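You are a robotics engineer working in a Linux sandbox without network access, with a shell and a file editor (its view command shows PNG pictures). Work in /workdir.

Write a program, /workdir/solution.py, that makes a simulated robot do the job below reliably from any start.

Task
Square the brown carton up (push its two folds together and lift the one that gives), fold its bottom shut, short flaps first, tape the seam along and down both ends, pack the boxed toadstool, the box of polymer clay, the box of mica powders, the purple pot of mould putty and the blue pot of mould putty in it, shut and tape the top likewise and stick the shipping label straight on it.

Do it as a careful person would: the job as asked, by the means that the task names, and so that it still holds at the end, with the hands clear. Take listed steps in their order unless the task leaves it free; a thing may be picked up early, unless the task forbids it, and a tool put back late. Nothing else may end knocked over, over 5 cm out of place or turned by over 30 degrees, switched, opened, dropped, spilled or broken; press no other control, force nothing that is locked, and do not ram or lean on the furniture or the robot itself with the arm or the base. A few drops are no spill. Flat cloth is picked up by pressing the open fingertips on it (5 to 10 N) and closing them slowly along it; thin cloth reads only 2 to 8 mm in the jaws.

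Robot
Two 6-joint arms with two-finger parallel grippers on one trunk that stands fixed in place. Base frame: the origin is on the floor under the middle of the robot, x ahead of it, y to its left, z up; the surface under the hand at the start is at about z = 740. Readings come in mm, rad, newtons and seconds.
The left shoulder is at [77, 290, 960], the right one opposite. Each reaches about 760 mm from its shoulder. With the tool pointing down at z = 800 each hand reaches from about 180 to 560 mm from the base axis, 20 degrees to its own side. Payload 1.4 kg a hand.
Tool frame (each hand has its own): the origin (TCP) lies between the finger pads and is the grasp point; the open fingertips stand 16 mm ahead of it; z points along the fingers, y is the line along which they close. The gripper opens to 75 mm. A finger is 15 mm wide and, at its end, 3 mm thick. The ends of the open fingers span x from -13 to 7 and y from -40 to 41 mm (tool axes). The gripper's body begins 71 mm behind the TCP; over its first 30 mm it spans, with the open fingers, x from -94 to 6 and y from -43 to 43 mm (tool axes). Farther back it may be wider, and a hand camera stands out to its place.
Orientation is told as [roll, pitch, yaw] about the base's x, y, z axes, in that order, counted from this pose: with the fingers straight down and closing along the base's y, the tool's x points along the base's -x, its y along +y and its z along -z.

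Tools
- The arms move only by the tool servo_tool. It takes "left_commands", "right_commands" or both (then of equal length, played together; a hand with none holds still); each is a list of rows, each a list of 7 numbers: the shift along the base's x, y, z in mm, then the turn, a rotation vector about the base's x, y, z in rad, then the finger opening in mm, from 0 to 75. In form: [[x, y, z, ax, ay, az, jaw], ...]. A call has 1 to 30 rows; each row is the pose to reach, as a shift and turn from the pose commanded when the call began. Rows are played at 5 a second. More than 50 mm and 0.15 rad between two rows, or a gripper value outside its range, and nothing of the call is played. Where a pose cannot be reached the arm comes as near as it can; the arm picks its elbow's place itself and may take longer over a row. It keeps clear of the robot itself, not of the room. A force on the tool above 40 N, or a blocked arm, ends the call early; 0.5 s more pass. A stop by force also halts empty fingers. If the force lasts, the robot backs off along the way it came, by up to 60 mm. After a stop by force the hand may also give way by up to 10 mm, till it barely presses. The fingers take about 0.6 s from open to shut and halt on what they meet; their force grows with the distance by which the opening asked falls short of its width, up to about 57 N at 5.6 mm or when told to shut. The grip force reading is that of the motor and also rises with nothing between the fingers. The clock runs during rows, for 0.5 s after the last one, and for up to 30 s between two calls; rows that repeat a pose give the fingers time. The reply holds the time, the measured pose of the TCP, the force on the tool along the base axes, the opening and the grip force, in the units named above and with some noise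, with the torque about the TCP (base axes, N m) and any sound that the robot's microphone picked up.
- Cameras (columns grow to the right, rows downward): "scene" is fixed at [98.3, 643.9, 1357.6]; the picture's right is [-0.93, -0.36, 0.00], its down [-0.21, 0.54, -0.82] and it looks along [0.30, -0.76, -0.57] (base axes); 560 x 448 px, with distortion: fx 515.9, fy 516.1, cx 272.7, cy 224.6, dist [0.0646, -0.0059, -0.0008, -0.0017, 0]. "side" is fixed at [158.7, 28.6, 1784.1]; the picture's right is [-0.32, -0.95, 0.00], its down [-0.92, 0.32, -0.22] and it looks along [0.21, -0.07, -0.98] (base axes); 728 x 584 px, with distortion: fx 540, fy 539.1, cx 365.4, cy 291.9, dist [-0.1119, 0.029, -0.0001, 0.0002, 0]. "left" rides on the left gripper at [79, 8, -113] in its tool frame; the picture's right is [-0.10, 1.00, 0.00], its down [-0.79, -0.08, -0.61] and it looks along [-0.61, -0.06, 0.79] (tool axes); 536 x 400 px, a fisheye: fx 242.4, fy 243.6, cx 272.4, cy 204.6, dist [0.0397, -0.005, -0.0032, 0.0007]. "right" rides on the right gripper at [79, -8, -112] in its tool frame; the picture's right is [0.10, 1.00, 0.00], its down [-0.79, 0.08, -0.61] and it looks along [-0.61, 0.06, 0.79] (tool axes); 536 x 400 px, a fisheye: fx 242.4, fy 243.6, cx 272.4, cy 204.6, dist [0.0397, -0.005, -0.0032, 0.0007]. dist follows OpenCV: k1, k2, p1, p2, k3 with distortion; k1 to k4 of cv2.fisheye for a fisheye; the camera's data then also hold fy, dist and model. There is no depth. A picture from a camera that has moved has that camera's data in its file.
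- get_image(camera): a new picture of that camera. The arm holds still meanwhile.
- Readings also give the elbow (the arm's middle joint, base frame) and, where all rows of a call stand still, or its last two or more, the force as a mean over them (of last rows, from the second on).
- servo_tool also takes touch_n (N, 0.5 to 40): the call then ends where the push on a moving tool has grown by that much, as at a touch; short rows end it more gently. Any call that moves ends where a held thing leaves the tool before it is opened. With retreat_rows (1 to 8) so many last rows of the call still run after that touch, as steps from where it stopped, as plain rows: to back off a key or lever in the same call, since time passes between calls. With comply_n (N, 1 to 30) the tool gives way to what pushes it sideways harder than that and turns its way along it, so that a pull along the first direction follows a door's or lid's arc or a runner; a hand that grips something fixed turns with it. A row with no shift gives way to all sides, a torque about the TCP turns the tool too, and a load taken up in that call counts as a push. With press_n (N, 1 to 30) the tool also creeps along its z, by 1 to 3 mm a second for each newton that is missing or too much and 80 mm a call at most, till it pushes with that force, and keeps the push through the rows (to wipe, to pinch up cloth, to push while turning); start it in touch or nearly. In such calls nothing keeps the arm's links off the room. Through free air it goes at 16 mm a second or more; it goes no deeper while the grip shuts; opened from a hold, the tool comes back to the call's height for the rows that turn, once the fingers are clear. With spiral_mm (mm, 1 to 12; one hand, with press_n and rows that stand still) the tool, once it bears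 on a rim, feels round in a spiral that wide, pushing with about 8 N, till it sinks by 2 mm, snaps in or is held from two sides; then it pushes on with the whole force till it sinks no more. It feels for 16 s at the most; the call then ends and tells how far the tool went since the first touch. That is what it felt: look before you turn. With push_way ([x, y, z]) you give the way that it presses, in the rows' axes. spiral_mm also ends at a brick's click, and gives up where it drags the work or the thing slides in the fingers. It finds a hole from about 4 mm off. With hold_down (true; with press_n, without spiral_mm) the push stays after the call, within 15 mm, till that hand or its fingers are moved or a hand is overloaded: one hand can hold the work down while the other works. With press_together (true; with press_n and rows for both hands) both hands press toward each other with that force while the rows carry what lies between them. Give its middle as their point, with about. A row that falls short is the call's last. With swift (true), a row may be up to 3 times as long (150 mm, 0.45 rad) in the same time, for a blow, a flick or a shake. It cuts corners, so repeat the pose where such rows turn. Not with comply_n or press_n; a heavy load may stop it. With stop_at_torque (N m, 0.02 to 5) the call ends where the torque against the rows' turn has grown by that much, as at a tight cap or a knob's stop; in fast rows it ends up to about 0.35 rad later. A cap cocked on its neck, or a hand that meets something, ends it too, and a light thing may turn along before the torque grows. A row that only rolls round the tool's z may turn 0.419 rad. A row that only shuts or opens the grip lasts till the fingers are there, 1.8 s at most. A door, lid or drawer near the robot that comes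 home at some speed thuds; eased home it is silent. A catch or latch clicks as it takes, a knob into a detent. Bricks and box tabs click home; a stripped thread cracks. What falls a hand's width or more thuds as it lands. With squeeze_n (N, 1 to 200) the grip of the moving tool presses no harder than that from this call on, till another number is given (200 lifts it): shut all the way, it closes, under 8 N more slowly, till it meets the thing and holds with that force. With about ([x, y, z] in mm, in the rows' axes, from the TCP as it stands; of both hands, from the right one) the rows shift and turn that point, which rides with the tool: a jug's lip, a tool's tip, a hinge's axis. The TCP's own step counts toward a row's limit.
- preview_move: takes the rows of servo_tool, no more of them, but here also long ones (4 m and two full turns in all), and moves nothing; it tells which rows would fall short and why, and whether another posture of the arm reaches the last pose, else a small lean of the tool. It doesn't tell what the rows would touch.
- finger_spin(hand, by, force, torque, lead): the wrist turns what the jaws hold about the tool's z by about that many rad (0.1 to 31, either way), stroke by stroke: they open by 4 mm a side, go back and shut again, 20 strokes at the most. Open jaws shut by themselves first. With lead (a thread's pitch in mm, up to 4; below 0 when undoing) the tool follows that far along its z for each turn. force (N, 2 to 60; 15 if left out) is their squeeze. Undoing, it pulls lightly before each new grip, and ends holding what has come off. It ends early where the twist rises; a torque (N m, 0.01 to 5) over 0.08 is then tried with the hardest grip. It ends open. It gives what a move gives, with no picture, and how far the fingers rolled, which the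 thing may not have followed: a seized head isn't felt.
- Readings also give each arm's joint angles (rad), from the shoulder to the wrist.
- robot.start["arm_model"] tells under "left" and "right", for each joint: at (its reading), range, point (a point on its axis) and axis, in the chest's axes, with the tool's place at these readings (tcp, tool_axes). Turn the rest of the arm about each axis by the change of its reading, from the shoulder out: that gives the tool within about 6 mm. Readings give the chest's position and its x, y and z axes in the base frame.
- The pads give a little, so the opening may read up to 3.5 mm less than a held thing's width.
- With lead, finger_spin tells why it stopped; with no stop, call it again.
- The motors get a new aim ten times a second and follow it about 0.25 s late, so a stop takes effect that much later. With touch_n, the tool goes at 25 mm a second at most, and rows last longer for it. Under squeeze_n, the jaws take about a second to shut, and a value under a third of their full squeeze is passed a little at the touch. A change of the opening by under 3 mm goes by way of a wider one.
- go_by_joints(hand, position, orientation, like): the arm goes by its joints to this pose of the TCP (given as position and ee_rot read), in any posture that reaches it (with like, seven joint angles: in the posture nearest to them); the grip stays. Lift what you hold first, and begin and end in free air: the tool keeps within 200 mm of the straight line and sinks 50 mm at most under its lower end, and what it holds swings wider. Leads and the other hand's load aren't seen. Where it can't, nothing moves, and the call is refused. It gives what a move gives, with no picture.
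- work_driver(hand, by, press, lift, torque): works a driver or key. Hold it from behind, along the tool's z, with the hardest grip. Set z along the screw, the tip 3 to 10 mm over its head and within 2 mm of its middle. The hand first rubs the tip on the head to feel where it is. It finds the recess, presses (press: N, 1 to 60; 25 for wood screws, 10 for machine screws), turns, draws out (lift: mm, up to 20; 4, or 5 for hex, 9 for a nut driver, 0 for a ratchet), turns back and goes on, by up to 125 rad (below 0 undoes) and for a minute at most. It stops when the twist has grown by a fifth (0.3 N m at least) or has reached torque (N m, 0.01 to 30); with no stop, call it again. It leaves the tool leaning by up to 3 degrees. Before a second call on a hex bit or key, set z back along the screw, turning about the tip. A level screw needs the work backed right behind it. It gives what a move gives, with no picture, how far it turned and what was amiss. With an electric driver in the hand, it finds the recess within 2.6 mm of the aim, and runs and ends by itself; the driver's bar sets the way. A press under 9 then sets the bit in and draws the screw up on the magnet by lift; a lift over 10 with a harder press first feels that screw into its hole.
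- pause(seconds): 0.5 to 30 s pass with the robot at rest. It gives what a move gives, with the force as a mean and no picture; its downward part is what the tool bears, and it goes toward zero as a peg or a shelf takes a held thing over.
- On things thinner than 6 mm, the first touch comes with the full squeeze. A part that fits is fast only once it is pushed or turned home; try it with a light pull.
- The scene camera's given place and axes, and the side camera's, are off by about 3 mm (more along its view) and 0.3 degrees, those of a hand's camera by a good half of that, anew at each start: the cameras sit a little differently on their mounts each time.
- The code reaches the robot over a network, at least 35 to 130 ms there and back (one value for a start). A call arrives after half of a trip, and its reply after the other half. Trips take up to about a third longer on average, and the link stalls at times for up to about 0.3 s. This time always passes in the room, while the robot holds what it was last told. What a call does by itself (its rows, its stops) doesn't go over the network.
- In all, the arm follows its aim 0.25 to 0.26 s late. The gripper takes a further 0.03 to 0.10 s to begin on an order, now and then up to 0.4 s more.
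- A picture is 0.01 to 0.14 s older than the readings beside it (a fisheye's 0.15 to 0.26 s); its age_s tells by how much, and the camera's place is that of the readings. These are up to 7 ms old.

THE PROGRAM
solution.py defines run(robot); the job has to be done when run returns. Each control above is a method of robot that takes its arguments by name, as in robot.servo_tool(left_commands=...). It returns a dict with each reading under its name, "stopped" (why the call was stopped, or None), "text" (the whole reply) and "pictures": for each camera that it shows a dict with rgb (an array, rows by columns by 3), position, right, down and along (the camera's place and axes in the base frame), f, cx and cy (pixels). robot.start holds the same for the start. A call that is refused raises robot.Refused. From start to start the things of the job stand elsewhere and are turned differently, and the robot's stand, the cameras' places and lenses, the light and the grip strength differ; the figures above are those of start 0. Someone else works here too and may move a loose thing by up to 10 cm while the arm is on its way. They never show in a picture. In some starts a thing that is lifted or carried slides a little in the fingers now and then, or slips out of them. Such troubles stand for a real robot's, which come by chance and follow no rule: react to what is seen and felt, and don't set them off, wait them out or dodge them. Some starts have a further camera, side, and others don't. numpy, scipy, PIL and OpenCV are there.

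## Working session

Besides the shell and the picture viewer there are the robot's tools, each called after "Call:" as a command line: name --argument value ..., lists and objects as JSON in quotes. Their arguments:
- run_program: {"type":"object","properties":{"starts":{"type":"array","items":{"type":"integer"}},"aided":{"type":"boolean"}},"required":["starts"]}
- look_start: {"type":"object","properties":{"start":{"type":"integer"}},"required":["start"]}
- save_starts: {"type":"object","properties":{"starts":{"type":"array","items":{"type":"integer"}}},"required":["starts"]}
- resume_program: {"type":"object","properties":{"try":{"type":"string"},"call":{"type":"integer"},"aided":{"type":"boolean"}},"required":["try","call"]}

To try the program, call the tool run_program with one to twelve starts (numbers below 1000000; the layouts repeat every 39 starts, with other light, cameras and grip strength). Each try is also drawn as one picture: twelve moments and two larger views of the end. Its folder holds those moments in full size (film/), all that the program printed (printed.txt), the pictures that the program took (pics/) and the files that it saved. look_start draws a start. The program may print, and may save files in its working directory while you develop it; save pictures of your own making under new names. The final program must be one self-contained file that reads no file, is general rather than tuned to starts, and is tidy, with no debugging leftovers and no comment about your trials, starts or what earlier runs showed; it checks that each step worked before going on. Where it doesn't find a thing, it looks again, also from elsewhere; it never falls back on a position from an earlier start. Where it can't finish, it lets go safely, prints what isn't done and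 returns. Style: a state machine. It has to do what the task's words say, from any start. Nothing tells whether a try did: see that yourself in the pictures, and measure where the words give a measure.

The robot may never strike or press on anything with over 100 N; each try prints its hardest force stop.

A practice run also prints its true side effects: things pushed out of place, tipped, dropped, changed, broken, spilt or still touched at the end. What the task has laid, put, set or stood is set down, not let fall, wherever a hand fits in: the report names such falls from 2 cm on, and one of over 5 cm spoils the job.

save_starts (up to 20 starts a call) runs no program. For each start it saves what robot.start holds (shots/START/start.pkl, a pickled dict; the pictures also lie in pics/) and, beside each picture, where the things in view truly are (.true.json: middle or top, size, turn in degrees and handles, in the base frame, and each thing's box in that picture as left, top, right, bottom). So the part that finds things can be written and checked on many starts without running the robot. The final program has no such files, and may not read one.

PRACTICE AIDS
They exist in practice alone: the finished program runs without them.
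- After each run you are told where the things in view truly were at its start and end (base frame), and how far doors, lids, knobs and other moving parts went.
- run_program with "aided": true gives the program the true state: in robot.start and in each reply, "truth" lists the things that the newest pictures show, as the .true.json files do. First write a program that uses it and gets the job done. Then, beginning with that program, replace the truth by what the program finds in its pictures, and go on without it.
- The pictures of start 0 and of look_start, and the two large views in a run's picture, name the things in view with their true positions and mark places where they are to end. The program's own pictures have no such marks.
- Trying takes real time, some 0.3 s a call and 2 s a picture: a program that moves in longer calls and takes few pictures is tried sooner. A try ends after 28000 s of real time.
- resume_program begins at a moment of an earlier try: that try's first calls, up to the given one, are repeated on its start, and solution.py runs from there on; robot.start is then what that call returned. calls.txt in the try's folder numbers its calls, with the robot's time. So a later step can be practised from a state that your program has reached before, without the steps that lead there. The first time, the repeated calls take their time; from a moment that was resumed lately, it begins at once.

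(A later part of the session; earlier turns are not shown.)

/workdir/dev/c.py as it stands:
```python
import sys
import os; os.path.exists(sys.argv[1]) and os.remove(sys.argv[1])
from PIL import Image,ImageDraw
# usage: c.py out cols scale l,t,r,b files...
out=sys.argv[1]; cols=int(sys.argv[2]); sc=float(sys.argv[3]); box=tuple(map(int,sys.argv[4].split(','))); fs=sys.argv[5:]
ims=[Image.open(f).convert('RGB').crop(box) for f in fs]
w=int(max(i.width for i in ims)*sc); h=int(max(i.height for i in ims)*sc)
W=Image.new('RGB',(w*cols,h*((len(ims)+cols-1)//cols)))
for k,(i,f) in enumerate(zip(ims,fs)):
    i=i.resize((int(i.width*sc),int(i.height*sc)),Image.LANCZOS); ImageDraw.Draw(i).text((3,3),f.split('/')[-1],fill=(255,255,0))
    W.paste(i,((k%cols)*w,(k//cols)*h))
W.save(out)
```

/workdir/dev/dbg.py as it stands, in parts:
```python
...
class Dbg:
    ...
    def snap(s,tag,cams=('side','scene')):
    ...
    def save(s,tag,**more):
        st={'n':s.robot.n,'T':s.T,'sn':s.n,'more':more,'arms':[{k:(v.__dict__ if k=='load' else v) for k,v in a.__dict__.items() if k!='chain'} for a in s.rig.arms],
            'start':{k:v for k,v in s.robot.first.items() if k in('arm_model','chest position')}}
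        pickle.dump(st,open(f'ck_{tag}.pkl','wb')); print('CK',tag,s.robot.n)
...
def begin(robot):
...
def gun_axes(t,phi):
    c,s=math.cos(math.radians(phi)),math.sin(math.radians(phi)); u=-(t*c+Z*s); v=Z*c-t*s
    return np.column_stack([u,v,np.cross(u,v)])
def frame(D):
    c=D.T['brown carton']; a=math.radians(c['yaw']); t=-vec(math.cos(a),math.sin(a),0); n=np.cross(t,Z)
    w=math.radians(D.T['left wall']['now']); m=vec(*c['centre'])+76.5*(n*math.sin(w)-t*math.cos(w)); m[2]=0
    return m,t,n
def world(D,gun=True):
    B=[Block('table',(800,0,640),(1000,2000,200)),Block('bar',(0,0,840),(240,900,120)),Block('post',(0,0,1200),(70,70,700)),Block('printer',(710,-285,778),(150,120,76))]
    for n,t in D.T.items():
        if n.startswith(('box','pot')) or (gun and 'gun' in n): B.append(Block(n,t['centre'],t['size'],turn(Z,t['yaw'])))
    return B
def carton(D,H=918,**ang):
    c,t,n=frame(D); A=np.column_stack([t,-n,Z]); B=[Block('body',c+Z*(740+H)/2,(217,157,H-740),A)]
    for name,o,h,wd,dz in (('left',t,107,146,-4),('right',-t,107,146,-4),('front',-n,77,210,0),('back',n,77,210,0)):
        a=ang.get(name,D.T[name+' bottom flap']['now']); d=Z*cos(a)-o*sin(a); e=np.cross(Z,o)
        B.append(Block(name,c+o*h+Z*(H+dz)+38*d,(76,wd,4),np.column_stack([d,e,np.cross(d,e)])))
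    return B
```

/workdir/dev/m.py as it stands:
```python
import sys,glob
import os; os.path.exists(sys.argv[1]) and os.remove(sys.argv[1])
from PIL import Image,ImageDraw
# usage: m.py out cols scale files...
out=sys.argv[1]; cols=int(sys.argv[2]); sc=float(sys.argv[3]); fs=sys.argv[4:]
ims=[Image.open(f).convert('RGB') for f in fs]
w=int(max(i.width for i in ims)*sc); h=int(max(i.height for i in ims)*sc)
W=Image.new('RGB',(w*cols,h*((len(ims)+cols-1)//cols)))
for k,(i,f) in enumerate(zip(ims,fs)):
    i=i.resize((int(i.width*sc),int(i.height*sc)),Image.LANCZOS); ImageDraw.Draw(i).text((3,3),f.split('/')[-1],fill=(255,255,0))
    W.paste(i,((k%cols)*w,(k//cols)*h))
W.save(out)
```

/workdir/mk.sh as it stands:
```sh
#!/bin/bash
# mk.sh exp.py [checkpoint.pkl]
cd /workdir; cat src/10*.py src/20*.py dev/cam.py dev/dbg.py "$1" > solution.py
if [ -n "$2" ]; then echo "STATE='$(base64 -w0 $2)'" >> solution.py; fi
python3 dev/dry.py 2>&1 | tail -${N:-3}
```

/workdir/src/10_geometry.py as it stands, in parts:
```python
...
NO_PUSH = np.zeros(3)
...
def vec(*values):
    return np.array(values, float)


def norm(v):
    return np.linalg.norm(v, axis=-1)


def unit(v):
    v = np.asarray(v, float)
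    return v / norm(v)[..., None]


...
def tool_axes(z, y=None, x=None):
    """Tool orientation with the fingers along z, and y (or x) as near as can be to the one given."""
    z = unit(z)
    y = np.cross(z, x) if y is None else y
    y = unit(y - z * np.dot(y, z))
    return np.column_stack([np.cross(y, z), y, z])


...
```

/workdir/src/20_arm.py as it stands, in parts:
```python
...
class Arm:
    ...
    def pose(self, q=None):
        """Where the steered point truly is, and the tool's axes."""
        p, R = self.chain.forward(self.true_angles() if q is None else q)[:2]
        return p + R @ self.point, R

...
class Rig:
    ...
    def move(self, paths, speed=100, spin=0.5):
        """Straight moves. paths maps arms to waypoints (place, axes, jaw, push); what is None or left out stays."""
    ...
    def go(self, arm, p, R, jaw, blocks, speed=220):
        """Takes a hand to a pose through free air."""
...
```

Call:
resume_program --try "027_start1" --call 146 --aided true

```text
start 1: the program ran to its end; ended at 267 s after 36 calls; force stops 0; side effects: pk carton back bottom is still touched; pk carton front bottom is still touched; pk gun is still touched; pk gun does not stay where it was left; pk carton does not stay where it was left; picture: runs/030_start1/film.png
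truly, at the start (base frame, mm): brown carton middle [505.0, 35.0, 742.0], turned -90.0 degrees; boxed toadstool middle [611.0, 346.0, 761.0], turned 155.0 degrees; brown carton inside top [460.0, 35.0, 818.0], turned -90.0 degrees; box of polymer clay middle [553.0, 222.0, 757.0], turned -32.0 degrees; box of mica powders middle [638.0, 186.0, 756.0], turned -100.0 degrees; pot of mould putty middle [460.0, 227.0, 761.0], turned 107.0 degrees; pot of mould putty middle [417.0, 336.0, 761.0], turned 16.0 degrees; shipping label middle [675.0, -285.0, 815.0], turned -90.0 degrees; brown carton left bottom flap middle [420.0, 65.0, 748.0], turned to 0.0 degrees (shut 90.0, open 0.0); red tape gun middle [469.0, -378.0, 769.0], turned 6.0 degrees; brown carton front bottom flap middle [416.0, 35.0, 742.0], turned to 0.0 degrees (shut 90.0, open 0.0); brown carton left wall middle [505.0, 65.0, 748.0], turned to 2.0 degrees (shut 90.0, open 0.0); brown carton left top flap middle [590.0, 65.0, 748.0], turned to 0.0 degrees (shut 90.0, open 0.0); brown carton right bottom flap middle [420.0, -145.0, 744.0], turned to -0.0 degrees (shut 90.0, open 0.0); brown carton front top flap middle [594.0, 35.0, 742.0], turned to 0.0 degrees (shut 90.0, open 0.0); brown carton back bottom flap middle [416.0, -115.0, 751.0], turned to 0.0 degrees (shut 90.0, open 0.0)
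truly, at the end (base frame, mm): brown carton middle [346.0, -9.0, 875.0], turned -51.0 degrees; boxed toadstool middle [611.0, 346.0, 761.0], turned 155.0 degrees; brown carton inside top [401.0, 43.0, 920.0], turned -51.0 degrees; box of polymer clay middle [553.0, 222.0, 757.0], turned -32.0 degrees; box of mica powders middle [644.0, 212.0, 756.0], turned -105.0 degrees; pot of mould putty middle [460.0, 227.0, 761.0], turned 107.0 degrees; pot of mould putty middle [417.0, 336.0, 761.0], turned 16.0 degrees; shipping label middle [675.0, -285.0, 815.0], turned -90.0 degrees; brown carton left bottom flap middle [359.0, 94.0, 914.0], turned to 90.0 degrees (shut 90.0, open 0.0); brown carton front bottom flap middle [371.0, 20.0, 925.0], turned to 90.3 degrees (shut 90.0, open 0.0); brown carton back bottom flap middle [434.0, 64.0, 927.0], turned to 90.3 degrees (shut 90.0, open 0.0); red tape gun middle [483.0, -64.0, 1050.0], turned -72.0 degrees; brown carton left wall middle [341.0, 120.0, 863.0], turned to 88.1 degrees (shut 90.0, open 0.0); brown carton back wall middle [468.0, 84.0, 878.0], turned to 91.9 degrees (shut 90.0, open 0.0); brown carton right bottom flap middle [446.0, -11.0, 931.0], turned to 90.0 degrees (shut 90.0, open 0.0); brown carton left top flap middle [349.0, 112.0, 779.0], turned to 0.9 degrees (shut 90.0, open 0.0)
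truly, parts that move: brown carton left bottom flap turns from 90 (shut) to 0 (open) degrees: 0 at the start, 0 to 90 on the way, 90 at the end; brown carton front bottom flap turns from 90 (shut) to 0 (open) degrees: 0 at the start, 0 to 90.3 on the way, 90.3 at the end; brown carton left wall turns from 90 (shut) to 0 (open) degrees: 2 at the start, 2 to 88.4 on the way, 88.1 at the end; brown carton left top flap turns from 90 (shut) to 0 (open) degrees: 0 at the start, 0 to 0.9 on the way, 0.9 at the end; brown carton right bottom flap turns from 90 (shut) to 0 (open) degrees: -0 at the start, -0 to 90 on the way, 90 at the end; brown carton front top flap turns from 90 (shut) to 0 (open) degrees: 0 at the start, -0.2 to 0 on the way, -0.1 at the end; brown carton back bottom flap turns from 90 (shut) to 0 (open) degrees: 0 at the start, 0 to 90.3 on the way, 90.3 at the end; brown carton back wall turns from 90 (shut) to 0 (open) degrees: 91.6 at the start, 91.6 to 91.9 on the way, 91.9 at the end
1.5308948281109787 [ 0.6 -0.6 -0.5] [-0.3  0.4 -0.9]
shut bbf=90 fbf=90 lbf=90 lw=88 rbf=90 ([369, -25, 866], -48.0, 90) l d[3 0 1] F[ 0  0 12] w46 r d[ 2  0 -2] F[6 6 3] w0
CK shut 152
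near bbf=90 fbf=90 lbf=90 lw=88 rbf=90 ([369, -25, 866], -47.0, 90) l d[ 3 -1  1] F[-1  0 11] w46 r d[-3  2 -2] F[ 8  2 -1] w22
CK near 170
NOTE 260.4 None ['heard: rip']
wall bbf=90 fbf=90 lbf=90 lw=88 rbf=90 ([361, -18, 872], -47.0, 90) l d[ 5 -5  5] F[0 2 8] w46 r d[-5  7  2] F[ 6 -3 -4] w22
edge bbf=90 fbf=90 lbf=90 lw=88 rbf=90 ([359, -16, 874], -47.0, 89) l d[ 6 -5  5] F[-1  2  9] w46 r d[-14   7  -6] F[ 1 -2 -8] w22
top bbf=90 fbf=90 lbf=90 lw=88 rbf=90 ([346, -9, 875], -51.0, 89) l d[ 7 -5  6] F[0 0 9] w46 r d[  3 -56 -32] F[ 8 -3 -1] w22
CK top 182
```

```bash
cd /workdir && R=runs/030_start1; python3 dev/m.py pics/a.png 4 0.9 $R/s*_near_scene.png $R/s*_wall_scene.png $R/s*_edge_scene.png $R/s*_top_scene.png $R/s*_near_left.png $R/s*_edge_left.png $R/s*_top_left.png $R/s*_near_right.png;  python3 dev/c.py pics/b.png 4 1.93 220,190,470,440 $R/s*_near_side.png $R/s*_wall_side.png $R/s*_edge_side.png $R/s*_top_side.png; python3 -c "
import cv2,numpy as np
a,b=cv2.imread('pics/a.png'),cv2.imread('pics/b.png'); w=min(a.shape[1],b.shape[1]); cv2.imwrite('pics/a.png',np.vstack([a[:,:w],b[:,:w]]))"
```

```text
(no output)
```

View /workdir/pics/a.png

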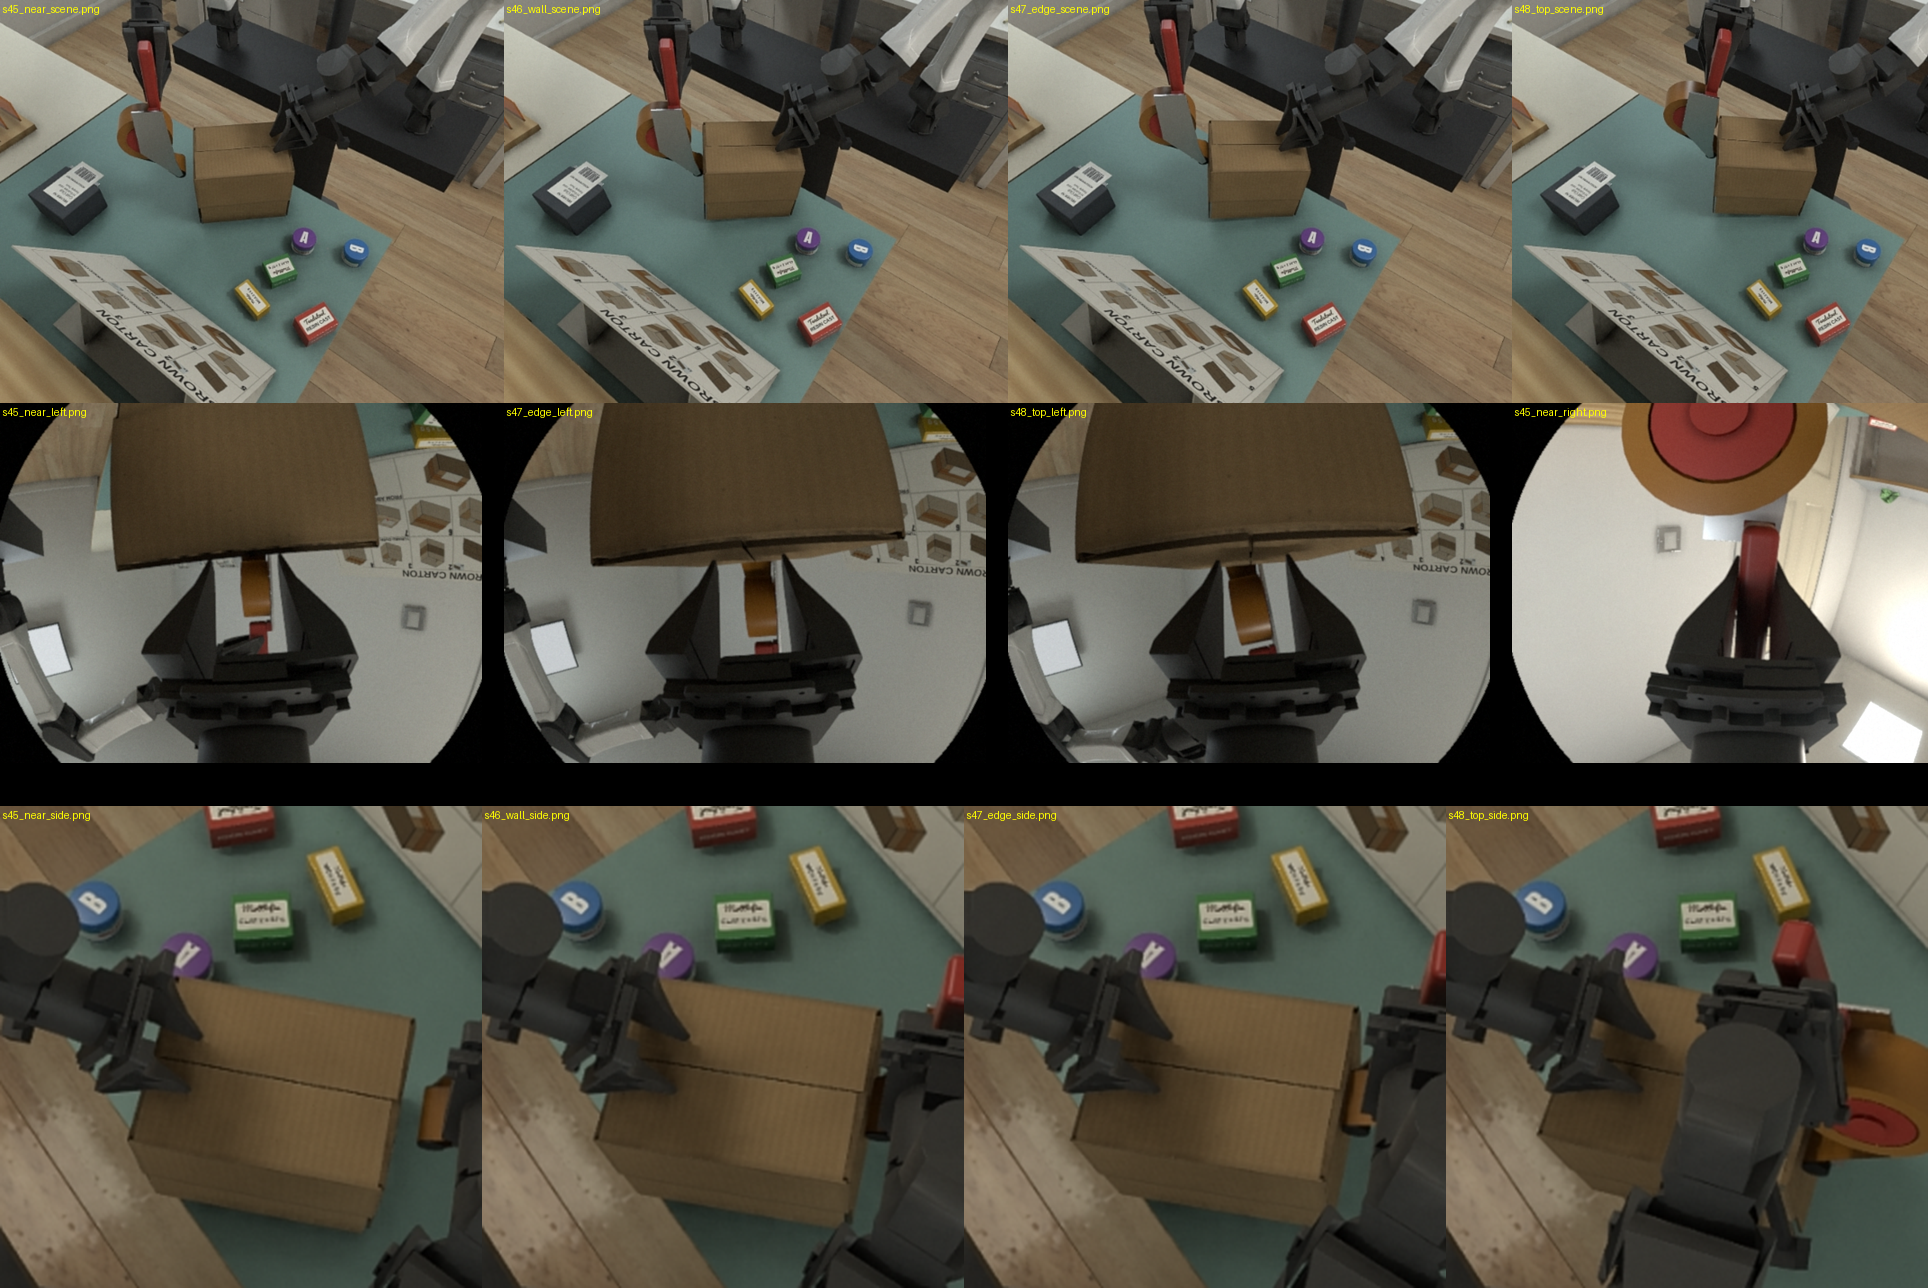

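```bash
cd /workdir && cat > dev/e23.py <<'EOF'
def run(robot):
    robot,rig,L,R,D=begin(robot); Rg=D.more['Rg']; W=world(D,False); H=918
    c,t,n=frame(D); A=('side','scene')
    rig.move({R:[(R.p-45*t+20*Z,None,None,2*Z)],L:[(None,None,None,-9*Z-4*t)]},speed=30); D.snap('free',A)
    c,t,n=frame(D); c=c+12*n
    def g(s,h,phi,ft,fz): return (c+s*t+(H+h)*Z,gun_axes(t,phi)@Rg,None,ft*t+fz*Z)
    rig.move({R:[g(-90,40,80,1,3)]},speed=30); D.snap('over',A)
    c,t,n=frame(D); c=c+12*n
    rig.move({R:[g(-80,13,80,2,-4),g(-30,13,85,3,-4)]},speed=30); D.snap('mid',A); D.save('mid',Rg=Rg)
    rig.move({L:[(None,None,None,NO_PUSH),(L.p+40*t+30*Z,)]})
    rig.go(L,vec(400,330,990),tool_axes(vec(.2,-.45,-1),x=Y),75,W+carton(D)); A+=('left',); D.snap('off',A)
    rig.move({R:[g(90,13,45,3,-4)]},speed=30); D.snap('end',A); D.save('end',Rg=Rg)
    rig.move({R:[g(110,13,35,3,-3),g(120,5,30,1,-3),g(121,-40,30,-1,-3)]},speed=30); D.snap('down',A); D.save('down',Rg=Rg)
    for phi in (40,50,60,70):
        rig.move({R:[g(121,-40,phi,-1,-3)]},speed=30); D.snap('tilt%d'%phi,('scene','left'))
    rig.move({R:[g(150,-40,60,0,0)]},speed=30); D.snap('away',A)
EOF
N=8 ./mk.sh dev/e23.py runs/030_start1/ck_top.pkl
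```

```text
CK mid 185
CK end 188
CK down 189
time 26.399999999999995 cpu 0.41710877418518066
```

Call:
resume_program --try "030_start1" --call 182 --aided true

```text
start 1: the program ran to its end; ended at 295 s after 38 calls; force stops 0; side effects: pk gun is still touched; picture: runs/031_start1/film.png
truly, at the start (base frame, mm): brown carton middle [505.0, 35.0, 742.0], turned -90.0 degrees; boxed toadstool middle [611.0, 346.0, 761.0], turned 155.0 degrees; brown carton inside top [460.0, 35.0, 818.0], turned -90.0 degrees; box of polymer clay middle [553.0, 222.0, 757.0], turned -32.0 degrees; box of mica powders middle [638.0, 186.0, 756.0], turned -100.0 degrees; pot of mould putty middle [460.0, 227.0, 761.0], turned 107.0 degrees; pot of mould putty middle [417.0, 336.0, 761.0], turned 16.0 degrees; shipping label middle [675.0, -285.0, 815.0], turned -90.0 degrees; brown carton left bottom flap middle [420.0, 65.0, 748.0], turned to 0.0 degrees (shut 90.0, open 0.0); red tape gun middle [469.0, -378.0, 769.0], turned 6.0 degrees; brown carton front bottom flap middle [416.0, 35.0, 742.0], turned to 0.0 degrees (shut 90.0, open 0.0); brown carton left wall middle [505.0, 65.0, 748.0], turned to 2.0 degrees (shut 90.0, open 0.0); brown carton left top flap middle [590.0, 65.0, 748.0], turned to 0.0 degrees (shut 90.0, open 0.0); brown carton right bottom flap middle [420.0, -145.0, 744.0], turned to -0.0 degrees (shut 90.0, open 0.0); brown carton front top flap middle [594.0, 35.0, 742.0], turned to 0.0 degrees (shut 90.0, open 0.0); brown carton back bottom flap middle [416.0, -115.0, 751.0], turned to 0.0 degrees (shut 90.0, open 0.0)
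truly, at the end (base frame, mm): brown carton middle [361.0, -18.0, 866.0], turned -50.0 degrees; boxed toadstool middle [611.0, 346.0, 761.0], turned 155.0 degrees; brown carton inside top [420.0, 32.0, 911.0], turned -50.0 degrees; box of polymer clay middle [553.0, 222.0, 757.0], turned -32.0 degrees; box of mica powders middle [644.0, 212.0, 756.0], turned -105.0 degrees; pot of mould putty middle [460.0, 227.0, 761.0], turned 107.0 degrees; pot of mould putty middle [417.0, 336.0, 761.0], turned 16.0 degrees; shipping label middle [675.0, -285.0, 815.0], turned -90.0 degrees; red tape gun middle [299.0, 196.0, 1093.0], turned -31.0 degrees; brown carton left wall middle [352.0, 112.0, 866.0], turned to 88.6 degrees (shut 90.0, open 0.0); brown carton left bottom flap middle [376.0, 82.0, 913.0], turned to 90.0 degrees (shut 90.0, open 0.0); brown carton back bottom flap middle [452.0, 54.0, 917.0], turned to 90.2 degrees (shut 90.0, open 0.0); brown carton back wall middle [481.0, 78.0, 866.0], turned to 91.4 degrees (shut 90.0, open 0.0); brown carton left top flap middle [353.0, 112.0, 781.0], turned to 1.1 degrees (shut 90.0, open 0.0); brown carton front bottom flap middle [390.0, 7.0, 917.0], turned to 90.3 degrees (shut 90.0, open 0.0); brown carton back top flap middle [478.0, 76.0, 778.0], turned to 5.8 degrees (shut 90.0, open 0.0)
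truly, parts that move: brown carton left bottom flap turns from 90 (shut) to 0 (open) degrees: 0 at the start, 0 to 90 on the way, 90 at the end; brown carton front bottom flap turns from 90 (shut) to 0 (open) degrees: 0 at the start, 0 to 90.3 on the way, 90.3 at the end; brown carton left wall turns from 90 (shut) to 0 (open) degrees: 2 at the start, 2 to 88.6 on the way, 88.6 at the end; brown carton left top flap turns from 90 (shut) to 0 (open) degrees: 0 at the start, 0 to 1.1 on the way, 1.1 at the end; brown carton right bottom flap turns from 90 (shut) to 0 (open) degrees: -0 at the start, -0 to 90 on the way, 90 at the end; brown carton front top flap turns from 90 (shut) to 0 (open) degrees: 0 at the start, -0.2 to 0 on the way, -0.1 at the end; brown carton back bottom flap turns from 90 (shut) to 0 (open) degrees: 0 at the start, 0 to 90.3 on the way, 90.2 at the end; brown carton back wall turns from 90 (shut) to 0 (open) degrees: 91.6 at the start, 91.4 to 91.9 on the way, 91.4 at the end
NOTE 269.3 None ['heard: snap']
free bbf=89 fbf=90 lbf=90 lw=89 rbf=90 ([356, -18, 866], -51.0, 90) l d[ 4 -5  3] F[-1  2  7] w46 r d[11  3 12] F[ 1  1 -5] w22
over bbf=89 fbf=90 lbf=90 lw=89 rbf=90 ([356, -18, 866], -51.0, 90) l d[ 4 -5  3] F[-1  1  8] w46 r d[ 6 20 15] F[ -3  -3 -10] w22
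NOTE 274.3 None ['heard: rip, rip']
mid bbf=90 fbf=90 lbf=90 lw=89 rbf=90 ([356, -18, 866], -51.0, 90) l d[ 3 -5  2] F[1 0 7] w46 r d[-26  24  -2] F[5 3 3] w22
CK mid 191
off bbf=90 fbf=90 lbf=90 lw=89 rbf=90 ([356, -18, 866], -51.0, 90) l d[ 0 -1 -1] F[7 3 3] w75 r d[-26  24  -1] F[4 2 3] w22
NOTE 286.3 None ['heard: rip, snap']
end bbf=90 fbf=90 lbf=90 lw=89 rbf=90 ([361, -18, 866], -50.0, 90) l d[-1 -1  0] F[4 2 3] w75 r d[-26  40 -31] F[  0 -10  -5] w22
CK end 200
NOTE 288.2 None ['right hand out of reach, approached as far as the arm can: row 5 (row 5: the arm would meet the other arm; short by 11.0 mm and 0.07 rad)']
down bbf=90 btf=6 fbf=90 lbf=90 lw=89 ([361, -18, 866], -50.0, 90) l d[-1 -1  0] F[4 2 2] w75 r d[-12  31  27] F[ 0 -8 -5] w22
CK down 204
tilt40 bbf=90 btf=6 fbf=90 lbf=90 lw=89 ([361, -18, 866], -50.0, 90) l d[-1 -1  0] F[3 1 2] w75 r d[-11  38  38] F[ 1  9 -2] w22
tilt50 bbf=90 fbf=90 lbf=90 lw=89 rbf=90 ([361, -18, 866], -50.0, 90) l d[-1 -1  0] F[4 1 2] w75 r d[-12  37  43] F[ 0  7 -3] w22
tilt60 bbf=90 fbf=90 lbf=90 lw=89 rbf=90 ([361, -18, 866], -50.0, 90) l d[-1 -1  0] F[3 1 2] w75 r d[-14  28  45] F[2 9 0] w22
tilt70 bbf=90 fbf=90 lbf=90 lw=89 rbf=90 ([361, -18, 866], -50.0, 90) l d[-1 -1  0] F[2 1 2] w75 r d[-14  25  48] F[ 4 10  0] w22
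away bbf=90 btf=6 fbf=90 lbf=90 lw=89 ([361, -18, 866], -50.0, 90) l d[-2 -1 -1] F[4 1 2] w75 r d[-15  45  65] F[ -1 -10  -8] w22
```

```bash
cd /workdir && R=runs/031_start1; python3 dev/c.py pics/a.png 4 1.7 110,20,390,270 $R/s*_free_scene.png $R/s*_over_scene.png $R/s*_mid_scene.png $R/s*_end_scene.png;  python3 dev/c.py pics/b.png 4 1.7 200,190,480,440 $R/s*_free_side.png $R/s*_mid_side.png $R/s*_end_side.png $R/s*_away_side.png; python3 -c "
import cv2,numpy as np
a,b=cv2.imread('pics/a.png'),cv2.imread('pics/b.png'); w=min(a.shape[1],b.shape[1]); cv2.imwrite('pics/a.png',np.vstack([a[:,:w],b[:,:w]]))"
```

```text
(no output)
```

View /workdir/pics/a.png

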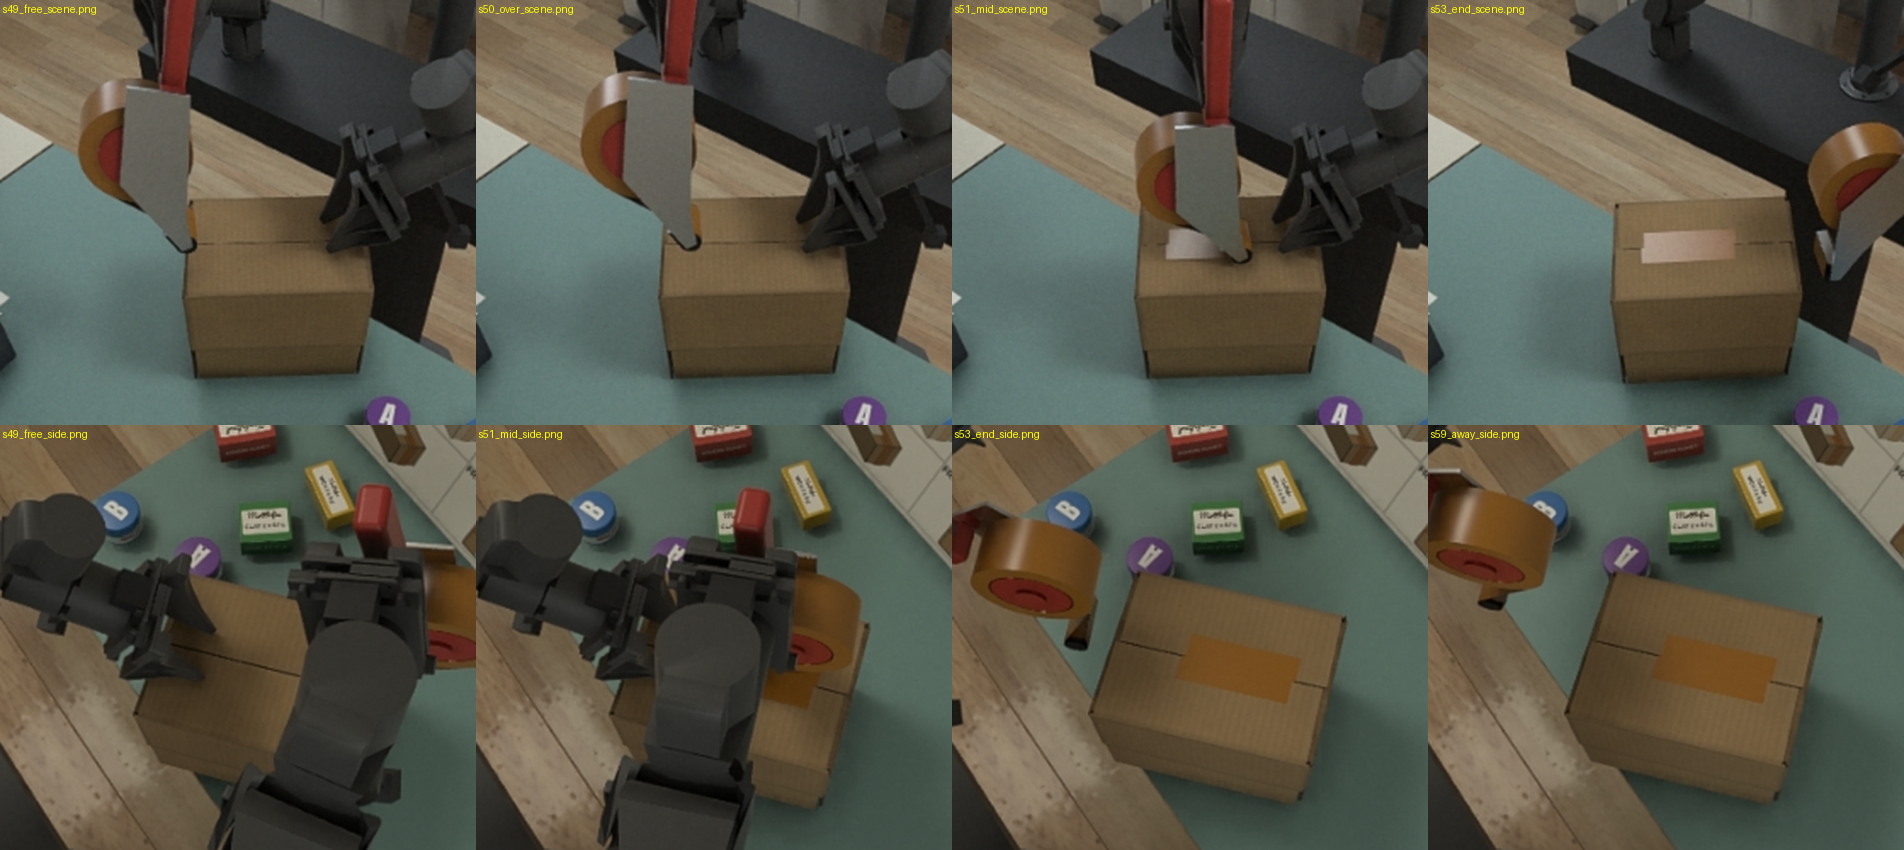

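```bash
cd /workdir && cat >> dev/dbg.py <<'EOF'
HEARD=[]
def quiet(rig,reply,arms):
    HEARD.extend(l[7:] if l.startswith('heard') else l[:60] for l in reply['text'].split('\n') if l.startswith(('heard','right hand','left hand','stopped')))
def heard():
    s='+'.join(HEARD).replace(', ',''); HEARD.clear(); return s
EOF
cat > dev/e24.py <<'EOF'
note=quiet
def run(robot):
    robot,rig,L,R,D=begin(robot); Rg=D.more['Rg']; W=world(D,False); H=918
    c,t,n=frame(D); c=c+12*n; A=('side','scene')
    def g(s,h,phi,ft,fz,o=0): return (c+s*t+(H+h)*Z+o*n,gun_axes(t,phi)@Rg,None,ft*t+fz*Z)
    def step(*a):
        rig.move({R:[g(*a)]},speed=30); p,K=R.pose(); G=K@Rg.T; d=p-c-H*Z
        print('[%.0f,%.0f,%.0f|%.0f,%.0f]%s'%(d@t,d@n,d[2],np.degrees(np.arctan2(-G[2,0],-G[:,0]@t)),np.degrees(G[2,2]),heard()),end=' ')
    rig.move({L:[(None,None,None,NO_PUSH),(L.p+40*t+30*Z,)]})
    rig.go(L,vec(440,400,940),tool_axes(vec(.2,-.45,-1),x=Y),75,W+carton(D))
    for s in (5,20,35,50): step(s,13,88,0,-4)
    print(); D.snap('a',A)
    for phi in (78,68,58,48,38): step(50,13,phi,0,-4)
    for s in (65,80): step(s,13,38,0,-4)
    print(); D.snap('b',A)
    step(80,13,38,0,-1.5)
    for s,h in ((95,13),(107,13),(114,10),(118,3),(119,-5),(119,-20),(119,-35),(119,-50)):
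        u=unit([max(s-107,0),max(h-2,0)]); step(s,h,32,-1.5*u[0],-1.5*u[1])
    print(); D.snap('c',A+('left',))
    for s in (120,124,128,132,138,146): step(s,-50,32,0,0)
    print(); D.snap('d',A+('left',))
EOF
N=3 ./mk.sh dev/e24.py runs/031_start1/ck_mid.pkl
```

```text
[84,5,28|39,-2] [98,4,29|33,-3] [111,2,26|33,-2] [106,-3,29|31,-2] [103,-5,30|31,-2] [101,-8,18|30,-1] [101,-8,3|30,-1] [101,-8,-12|30,-1] [101,-8,-27|30,-1] 
[120,2,-29|32,-3] [124,2,-27|32,-2] [128,1,-27|32,-2] [132,1,-27|32,-2] [138,1,-27|32,-2] [145,1,-27|32,-2] 
time 31.199999999999996 cpu 0.4030182361602783
```

Call:
resume_program --try "031_start1" --call 191 --aided true

```text
start 1: the program ran to its end; ended at 310 s after 38 calls; force stops 0; side effects: pk gun is still touched; picture: runs/032_start1/film.png
truly, at the start (base frame, mm): brown carton middle [505.0, 35.0, 742.0], turned -90.0 degrees; boxed toadstool middle [611.0, 346.0, 761.0], turned 155.0 degrees; brown carton inside top [460.0, 35.0, 818.0], turned -90.0 degrees; box of polymer clay middle [553.0, 222.0, 757.0], turned -32.0 degrees; box of mica powders middle [638.0, 186.0, 756.0], turned -100.0 degrees; pot of mould putty middle [460.0, 227.0, 761.0], turned 107.0 degrees; pot of mould putty middle [417.0, 336.0, 761.0], turned 16.0 degrees; shipping label middle [675.0, -285.0, 815.0], turned -90.0 degrees; brown carton left bottom flap middle [420.0, 65.0, 748.0], turned to 0.0 degrees (shut 90.0, open 0.0); red tape gun middle [469.0, -378.0, 769.0], turned 6.0 degrees; brown carton front bottom flap middle [416.0, 35.0, 742.0], turned to 0.0 degrees (shut 90.0, open 0.0); brown carton left wall middle [505.0, 65.0, 748.0], turned to 2.0 degrees (shut 90.0, open 0.0); brown carton left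 top flap middle [590.0, 65.0, 748.0], turned to 0.0 degrees (shut 90.0, open 0.0); brown carton right bottom flap middle [420.0, -145.0, 744.0], turned to -0.0 degrees (shut 90.0, open 0.0); brown carton front top flap middle [594.0, 35.0, 742.0], turned to 0.0 degrees (shut 90.0, open 0.0); brown carton back bottom flap middle [416.0, -115.0, 751.0], turned to 0.0 degrees (shut 90.0, open 0.0)
truly, at the end (base frame, mm): brown carton middle [359.0, -23.0, 866.0], turned -51.0 degrees; boxed toadstool middle [611.0, 346.0, 761.0], turned 155.0 degrees; brown carton inside top [418.0, 25.0, 911.0], turned -51.0 degrees; box of polymer clay middle [553.0, 222.0, 757.0], turned -32.0 degrees; box of mica powders middle [644.0, 212.0, 756.0], turned -105.0 degrees; pot of mould putty middle [460.0, 227.0, 761.0], turned 107.0 degrees; pot of mould putty middle [417.0, 336.0, 761.0], turned 16.0 degrees; shipping label middle [675.0, -285.0, 815.0], turned -90.0 degrees; red tape gun middle [284.0, 200.0, 987.0], turned -50.0 degrees; brown carton left wall middle [352.0, 107.0, 866.0], turned to 88.6 degrees (shut 90.0, open 0.0); brown carton left bottom flap middle [376.0, 77.0, 913.0], turned to 90.0 degrees (shut 90.0, open 0.0); brown carton left top flap middle [353.0, 106.0, 781.0], turned to 1.1 degrees (shut 90.0, open 0.0); brown carton front bottom flap middle [389.0, 1.0, 917.0], turned to 90.3 degrees (shut 90.0, open 0.0); brown carton back bottom flap middle [451.0, 47.0, 917.0], turned to 90.1 degrees (shut 90.0, open 0.0); brown carton back wall middle [480.0, 71.0, 866.0], turned to 91.4 degrees (shut 90.0, open 0.0); brown carton right bottom flap middle [464.0, -29.0, 913.0], turned to 90.0 degrees (shut 90.0, open 0.0)
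truly, parts that move: brown carton left bottom flap turns from 90 (shut) to 0 (open) degrees: 0 at the start, 0 to 90 on the way, 90 at the end; brown carton front bottom flap turns from 90 (shut) to 0 (open) degrees: 0 at the start, 0 to 90.3 on the way, 90.3 at the end; brown carton left wall turns from 90 (shut) to 0 (open) degrees: 2 at the start, 2 to 88.6 on the way, 88.6 at the end; brown carton left top flap turns from 90 (shut) to 0 (open) degrees: 0 at the start, 0 to 1.1 on the way, 1.1 at the end; brown carton right bottom flap turns from 90 (shut) to 0 (open) degrees: -0 at the start, -0 to 90 on the way, 90 at the end; brown carton front top flap turns from 90 (shut) to 0 (open) degrees: 0 at the start, 0 to 0 on the way, 0 at the end; brown carton back bottom flap turns from 90 (shut) to 0 (open) degrees: 0 at the start, 0 to 90.3 on the way, 90.1 at the end; brown carton back wall turns from 90 (shut) to 0 (open) degrees: 91.9 at the start, 91.4 to 91.9 on the way, 91.4 at the end
[6,-4,11|88,1] [15,-5,11|87,1]rip [30,-2,12|87,0] [45,-1,12|87,0]rip 
a bbf=90 fbf=90 lbf=90 lw=89 rbf=90 ([356, -18, 866], -51.0, 90) l d[-2  0  2] F[4 0 2] w75 r d[ 3 -4 -1] F[-3 -6 -5] w22
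[46,-2,12|78,0] [49,-1,11|68,0]rip [50,-1,11|58,0] [52,-1,10|48,0] [52,-1,10|39,0] [62,-2,9|38,0] [77,-1,10|38,0] 
b bbf=90 fbf=90 lbf=90 lw=89 rbf=90 ([356, -18, 866], -51.0, 90) l d[-2  0  2] F[2 1 2] w75 r d[ 1 -3 -3] F[ 0 -9 -2] w22
[77,-2,11|38,0] [95,-2,11|32,0] [111,0,3|33,0] [109,-2,5|32,0] [106,-7,5|31,0] [108,-6,3|31,-0] [107,-6,-15|31,0] [107,-7,-30|31,0] [107,-7,-44|31,0] 
c bbf=90 fbf=90 lbf=90 lw=89 rbf=90 ([359, -23, 866], -51.0, 90) l d[-2 -1  2] F[3 0 2] w75 r d[  2 -13   6] F[-1  1 -1] w22
[112,-6,-48|31,-0] [112,-6,-48|31,-0]right hand out of reachapproached as far as the arm can: r [112,-6,-48|31,-0]right hand out of reachapproached as far as the arm can: r [113,-5,-47|31,-0]right hand out of reachapproached as far as the arm can: r [113,-5,-47|31,-0]right hand out of reachapproached as far as the arm can: r [113,-5,-47|31,-0]right hand out of reachapproached as far as the arm can: r 
d bbf=90 fbf=90 lbf=90 lw=89 rbf=90 ([359, -23, 866], -51.0, 90) l d[-3 -1  1] F[2 1 1] w75 r d[ 16 -29   3] F[-1 -6 -3] w22
```

```bash
cd /workdir && R=runs/032_start1; python3 dev/c.py pics/a.png 4 1.7 150,20,430,270 $R/s*_a_scene.png $R/s*_b_scene.png $R/s*_c_scene.png $R/s*_c_left.png;  python3 dev/c.py pics/b.png 4 1.7 170,190,450,440 $R/s*_a_side.png $R/s*_b_side.png $R/s*_c_side.png $R/s*_d_side.png; python3 -c "
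import cv2,numpy as np
a,b=cv2.imread('pics/a.png'),cv2.imread('pics/b.png'); w=min(a.shape[1],b.shape[1]); cv2.imwrite('pics/a.png',np.vstack([a[:,:w],b[:,:w]]))"; tail -12 $R/calls.txt | cut -c1-250
```

```text
218 304.3 s get_image
219 304.4 s get_image
220 304.5 s get_image
221 305.3 s servo_tool
222 306.1 s servo_tool
223 306.8 s servo_tool
224 307.6 s servo_tool
225 308.4 s servo_tool
226 309.2 s servo_tool
227 309.3 s get_image
228 309.4 s get_image
229 309.5 s get_image
```

View /workdir/pics/a.png

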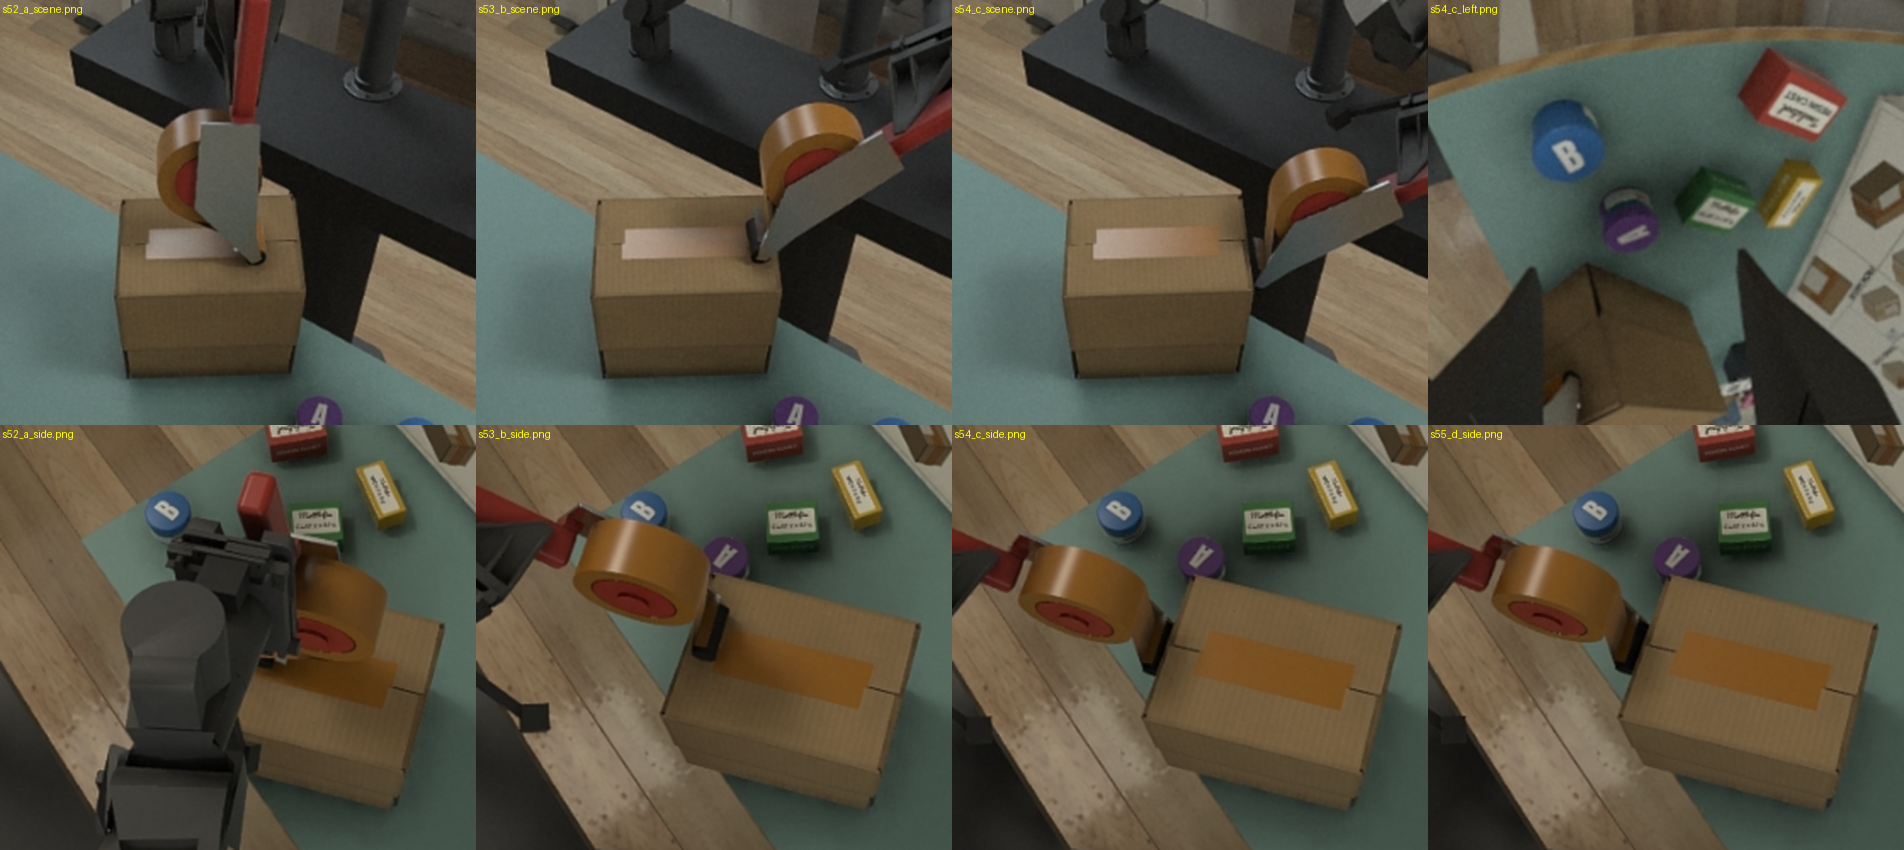

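```bash
cd /workdir && cat > dev/e25.py <<'EOF'
note=quiet
def run(robot):
    robot,rig,L,R,D=begin(robot); Rg=D.more['Rg']; W=world(D,False); H=918
    c,t,n=frame(D); c=c+12*n; A=('side','scene')
    def g(s,h,phi,ft,fz,o=0): return (c+s*t+(H+h)*Z+o*n,gun_axes(t,phi)@Rg,None,ft*t+fz*Z)
    def step(*a):
        rig.move({R:[g(*a)]},speed=30); p,K=R.pose(); G=K@Rg.T; d=p-c-H*Z
        print('[%.0f,%.0f,%.0f|%.0f F%g]%s'%(d@t,d@n,d[2],np.degrees(np.arctan2(-G[2,0],-G[:,0]@t)),round(norm(R.push),1),heard()),end=' ')
    rig.move({L:[(None,None,None,NO_PUSH),(L.p+40*t+30*Z,)]})
    rig.go(L,vec(440,400,940),tool_axes(vec(.2,-.45,-1),x=Y),75,W+carton(D))
    step(0,13,87,0,-1); step(0,13,40,0,-1)
    for f in (1,2,3,4,5,6,7):
        step(60,13,40,0,-f); step(40,13,40,0,-f)
    print(); D.snap('a',A[:1])
    step(40,13,40,0,-1); step(40,13,87,0,-1)
    for f in (1,2,3,4,5,6):
        step(98,13,87,0,-f); step(75,13,87,0,-f)
    print(); D.snap('b',A[:1])
    for h in (16,22,28,34,40,50): step(75,h,87,0,0)
    step(-100,40,87,0,0); step(-100,13,87,0,-6); step(-92,13,87,0,-6); step(-84,13,87,0,-6); step(-76,13,87,0,-6); step(-76,60,87,0,0); step(-260,60,87,0,0)
    print(); D.snap('c',A[:1]); D.save('free',Rg=Rg)
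EOF
N=1 ./mk.sh dev/e25.py runs/031_start1/ck_mid.pkl
```

```text
time 74.59999999999998 cpu 0.6229596138000488
```

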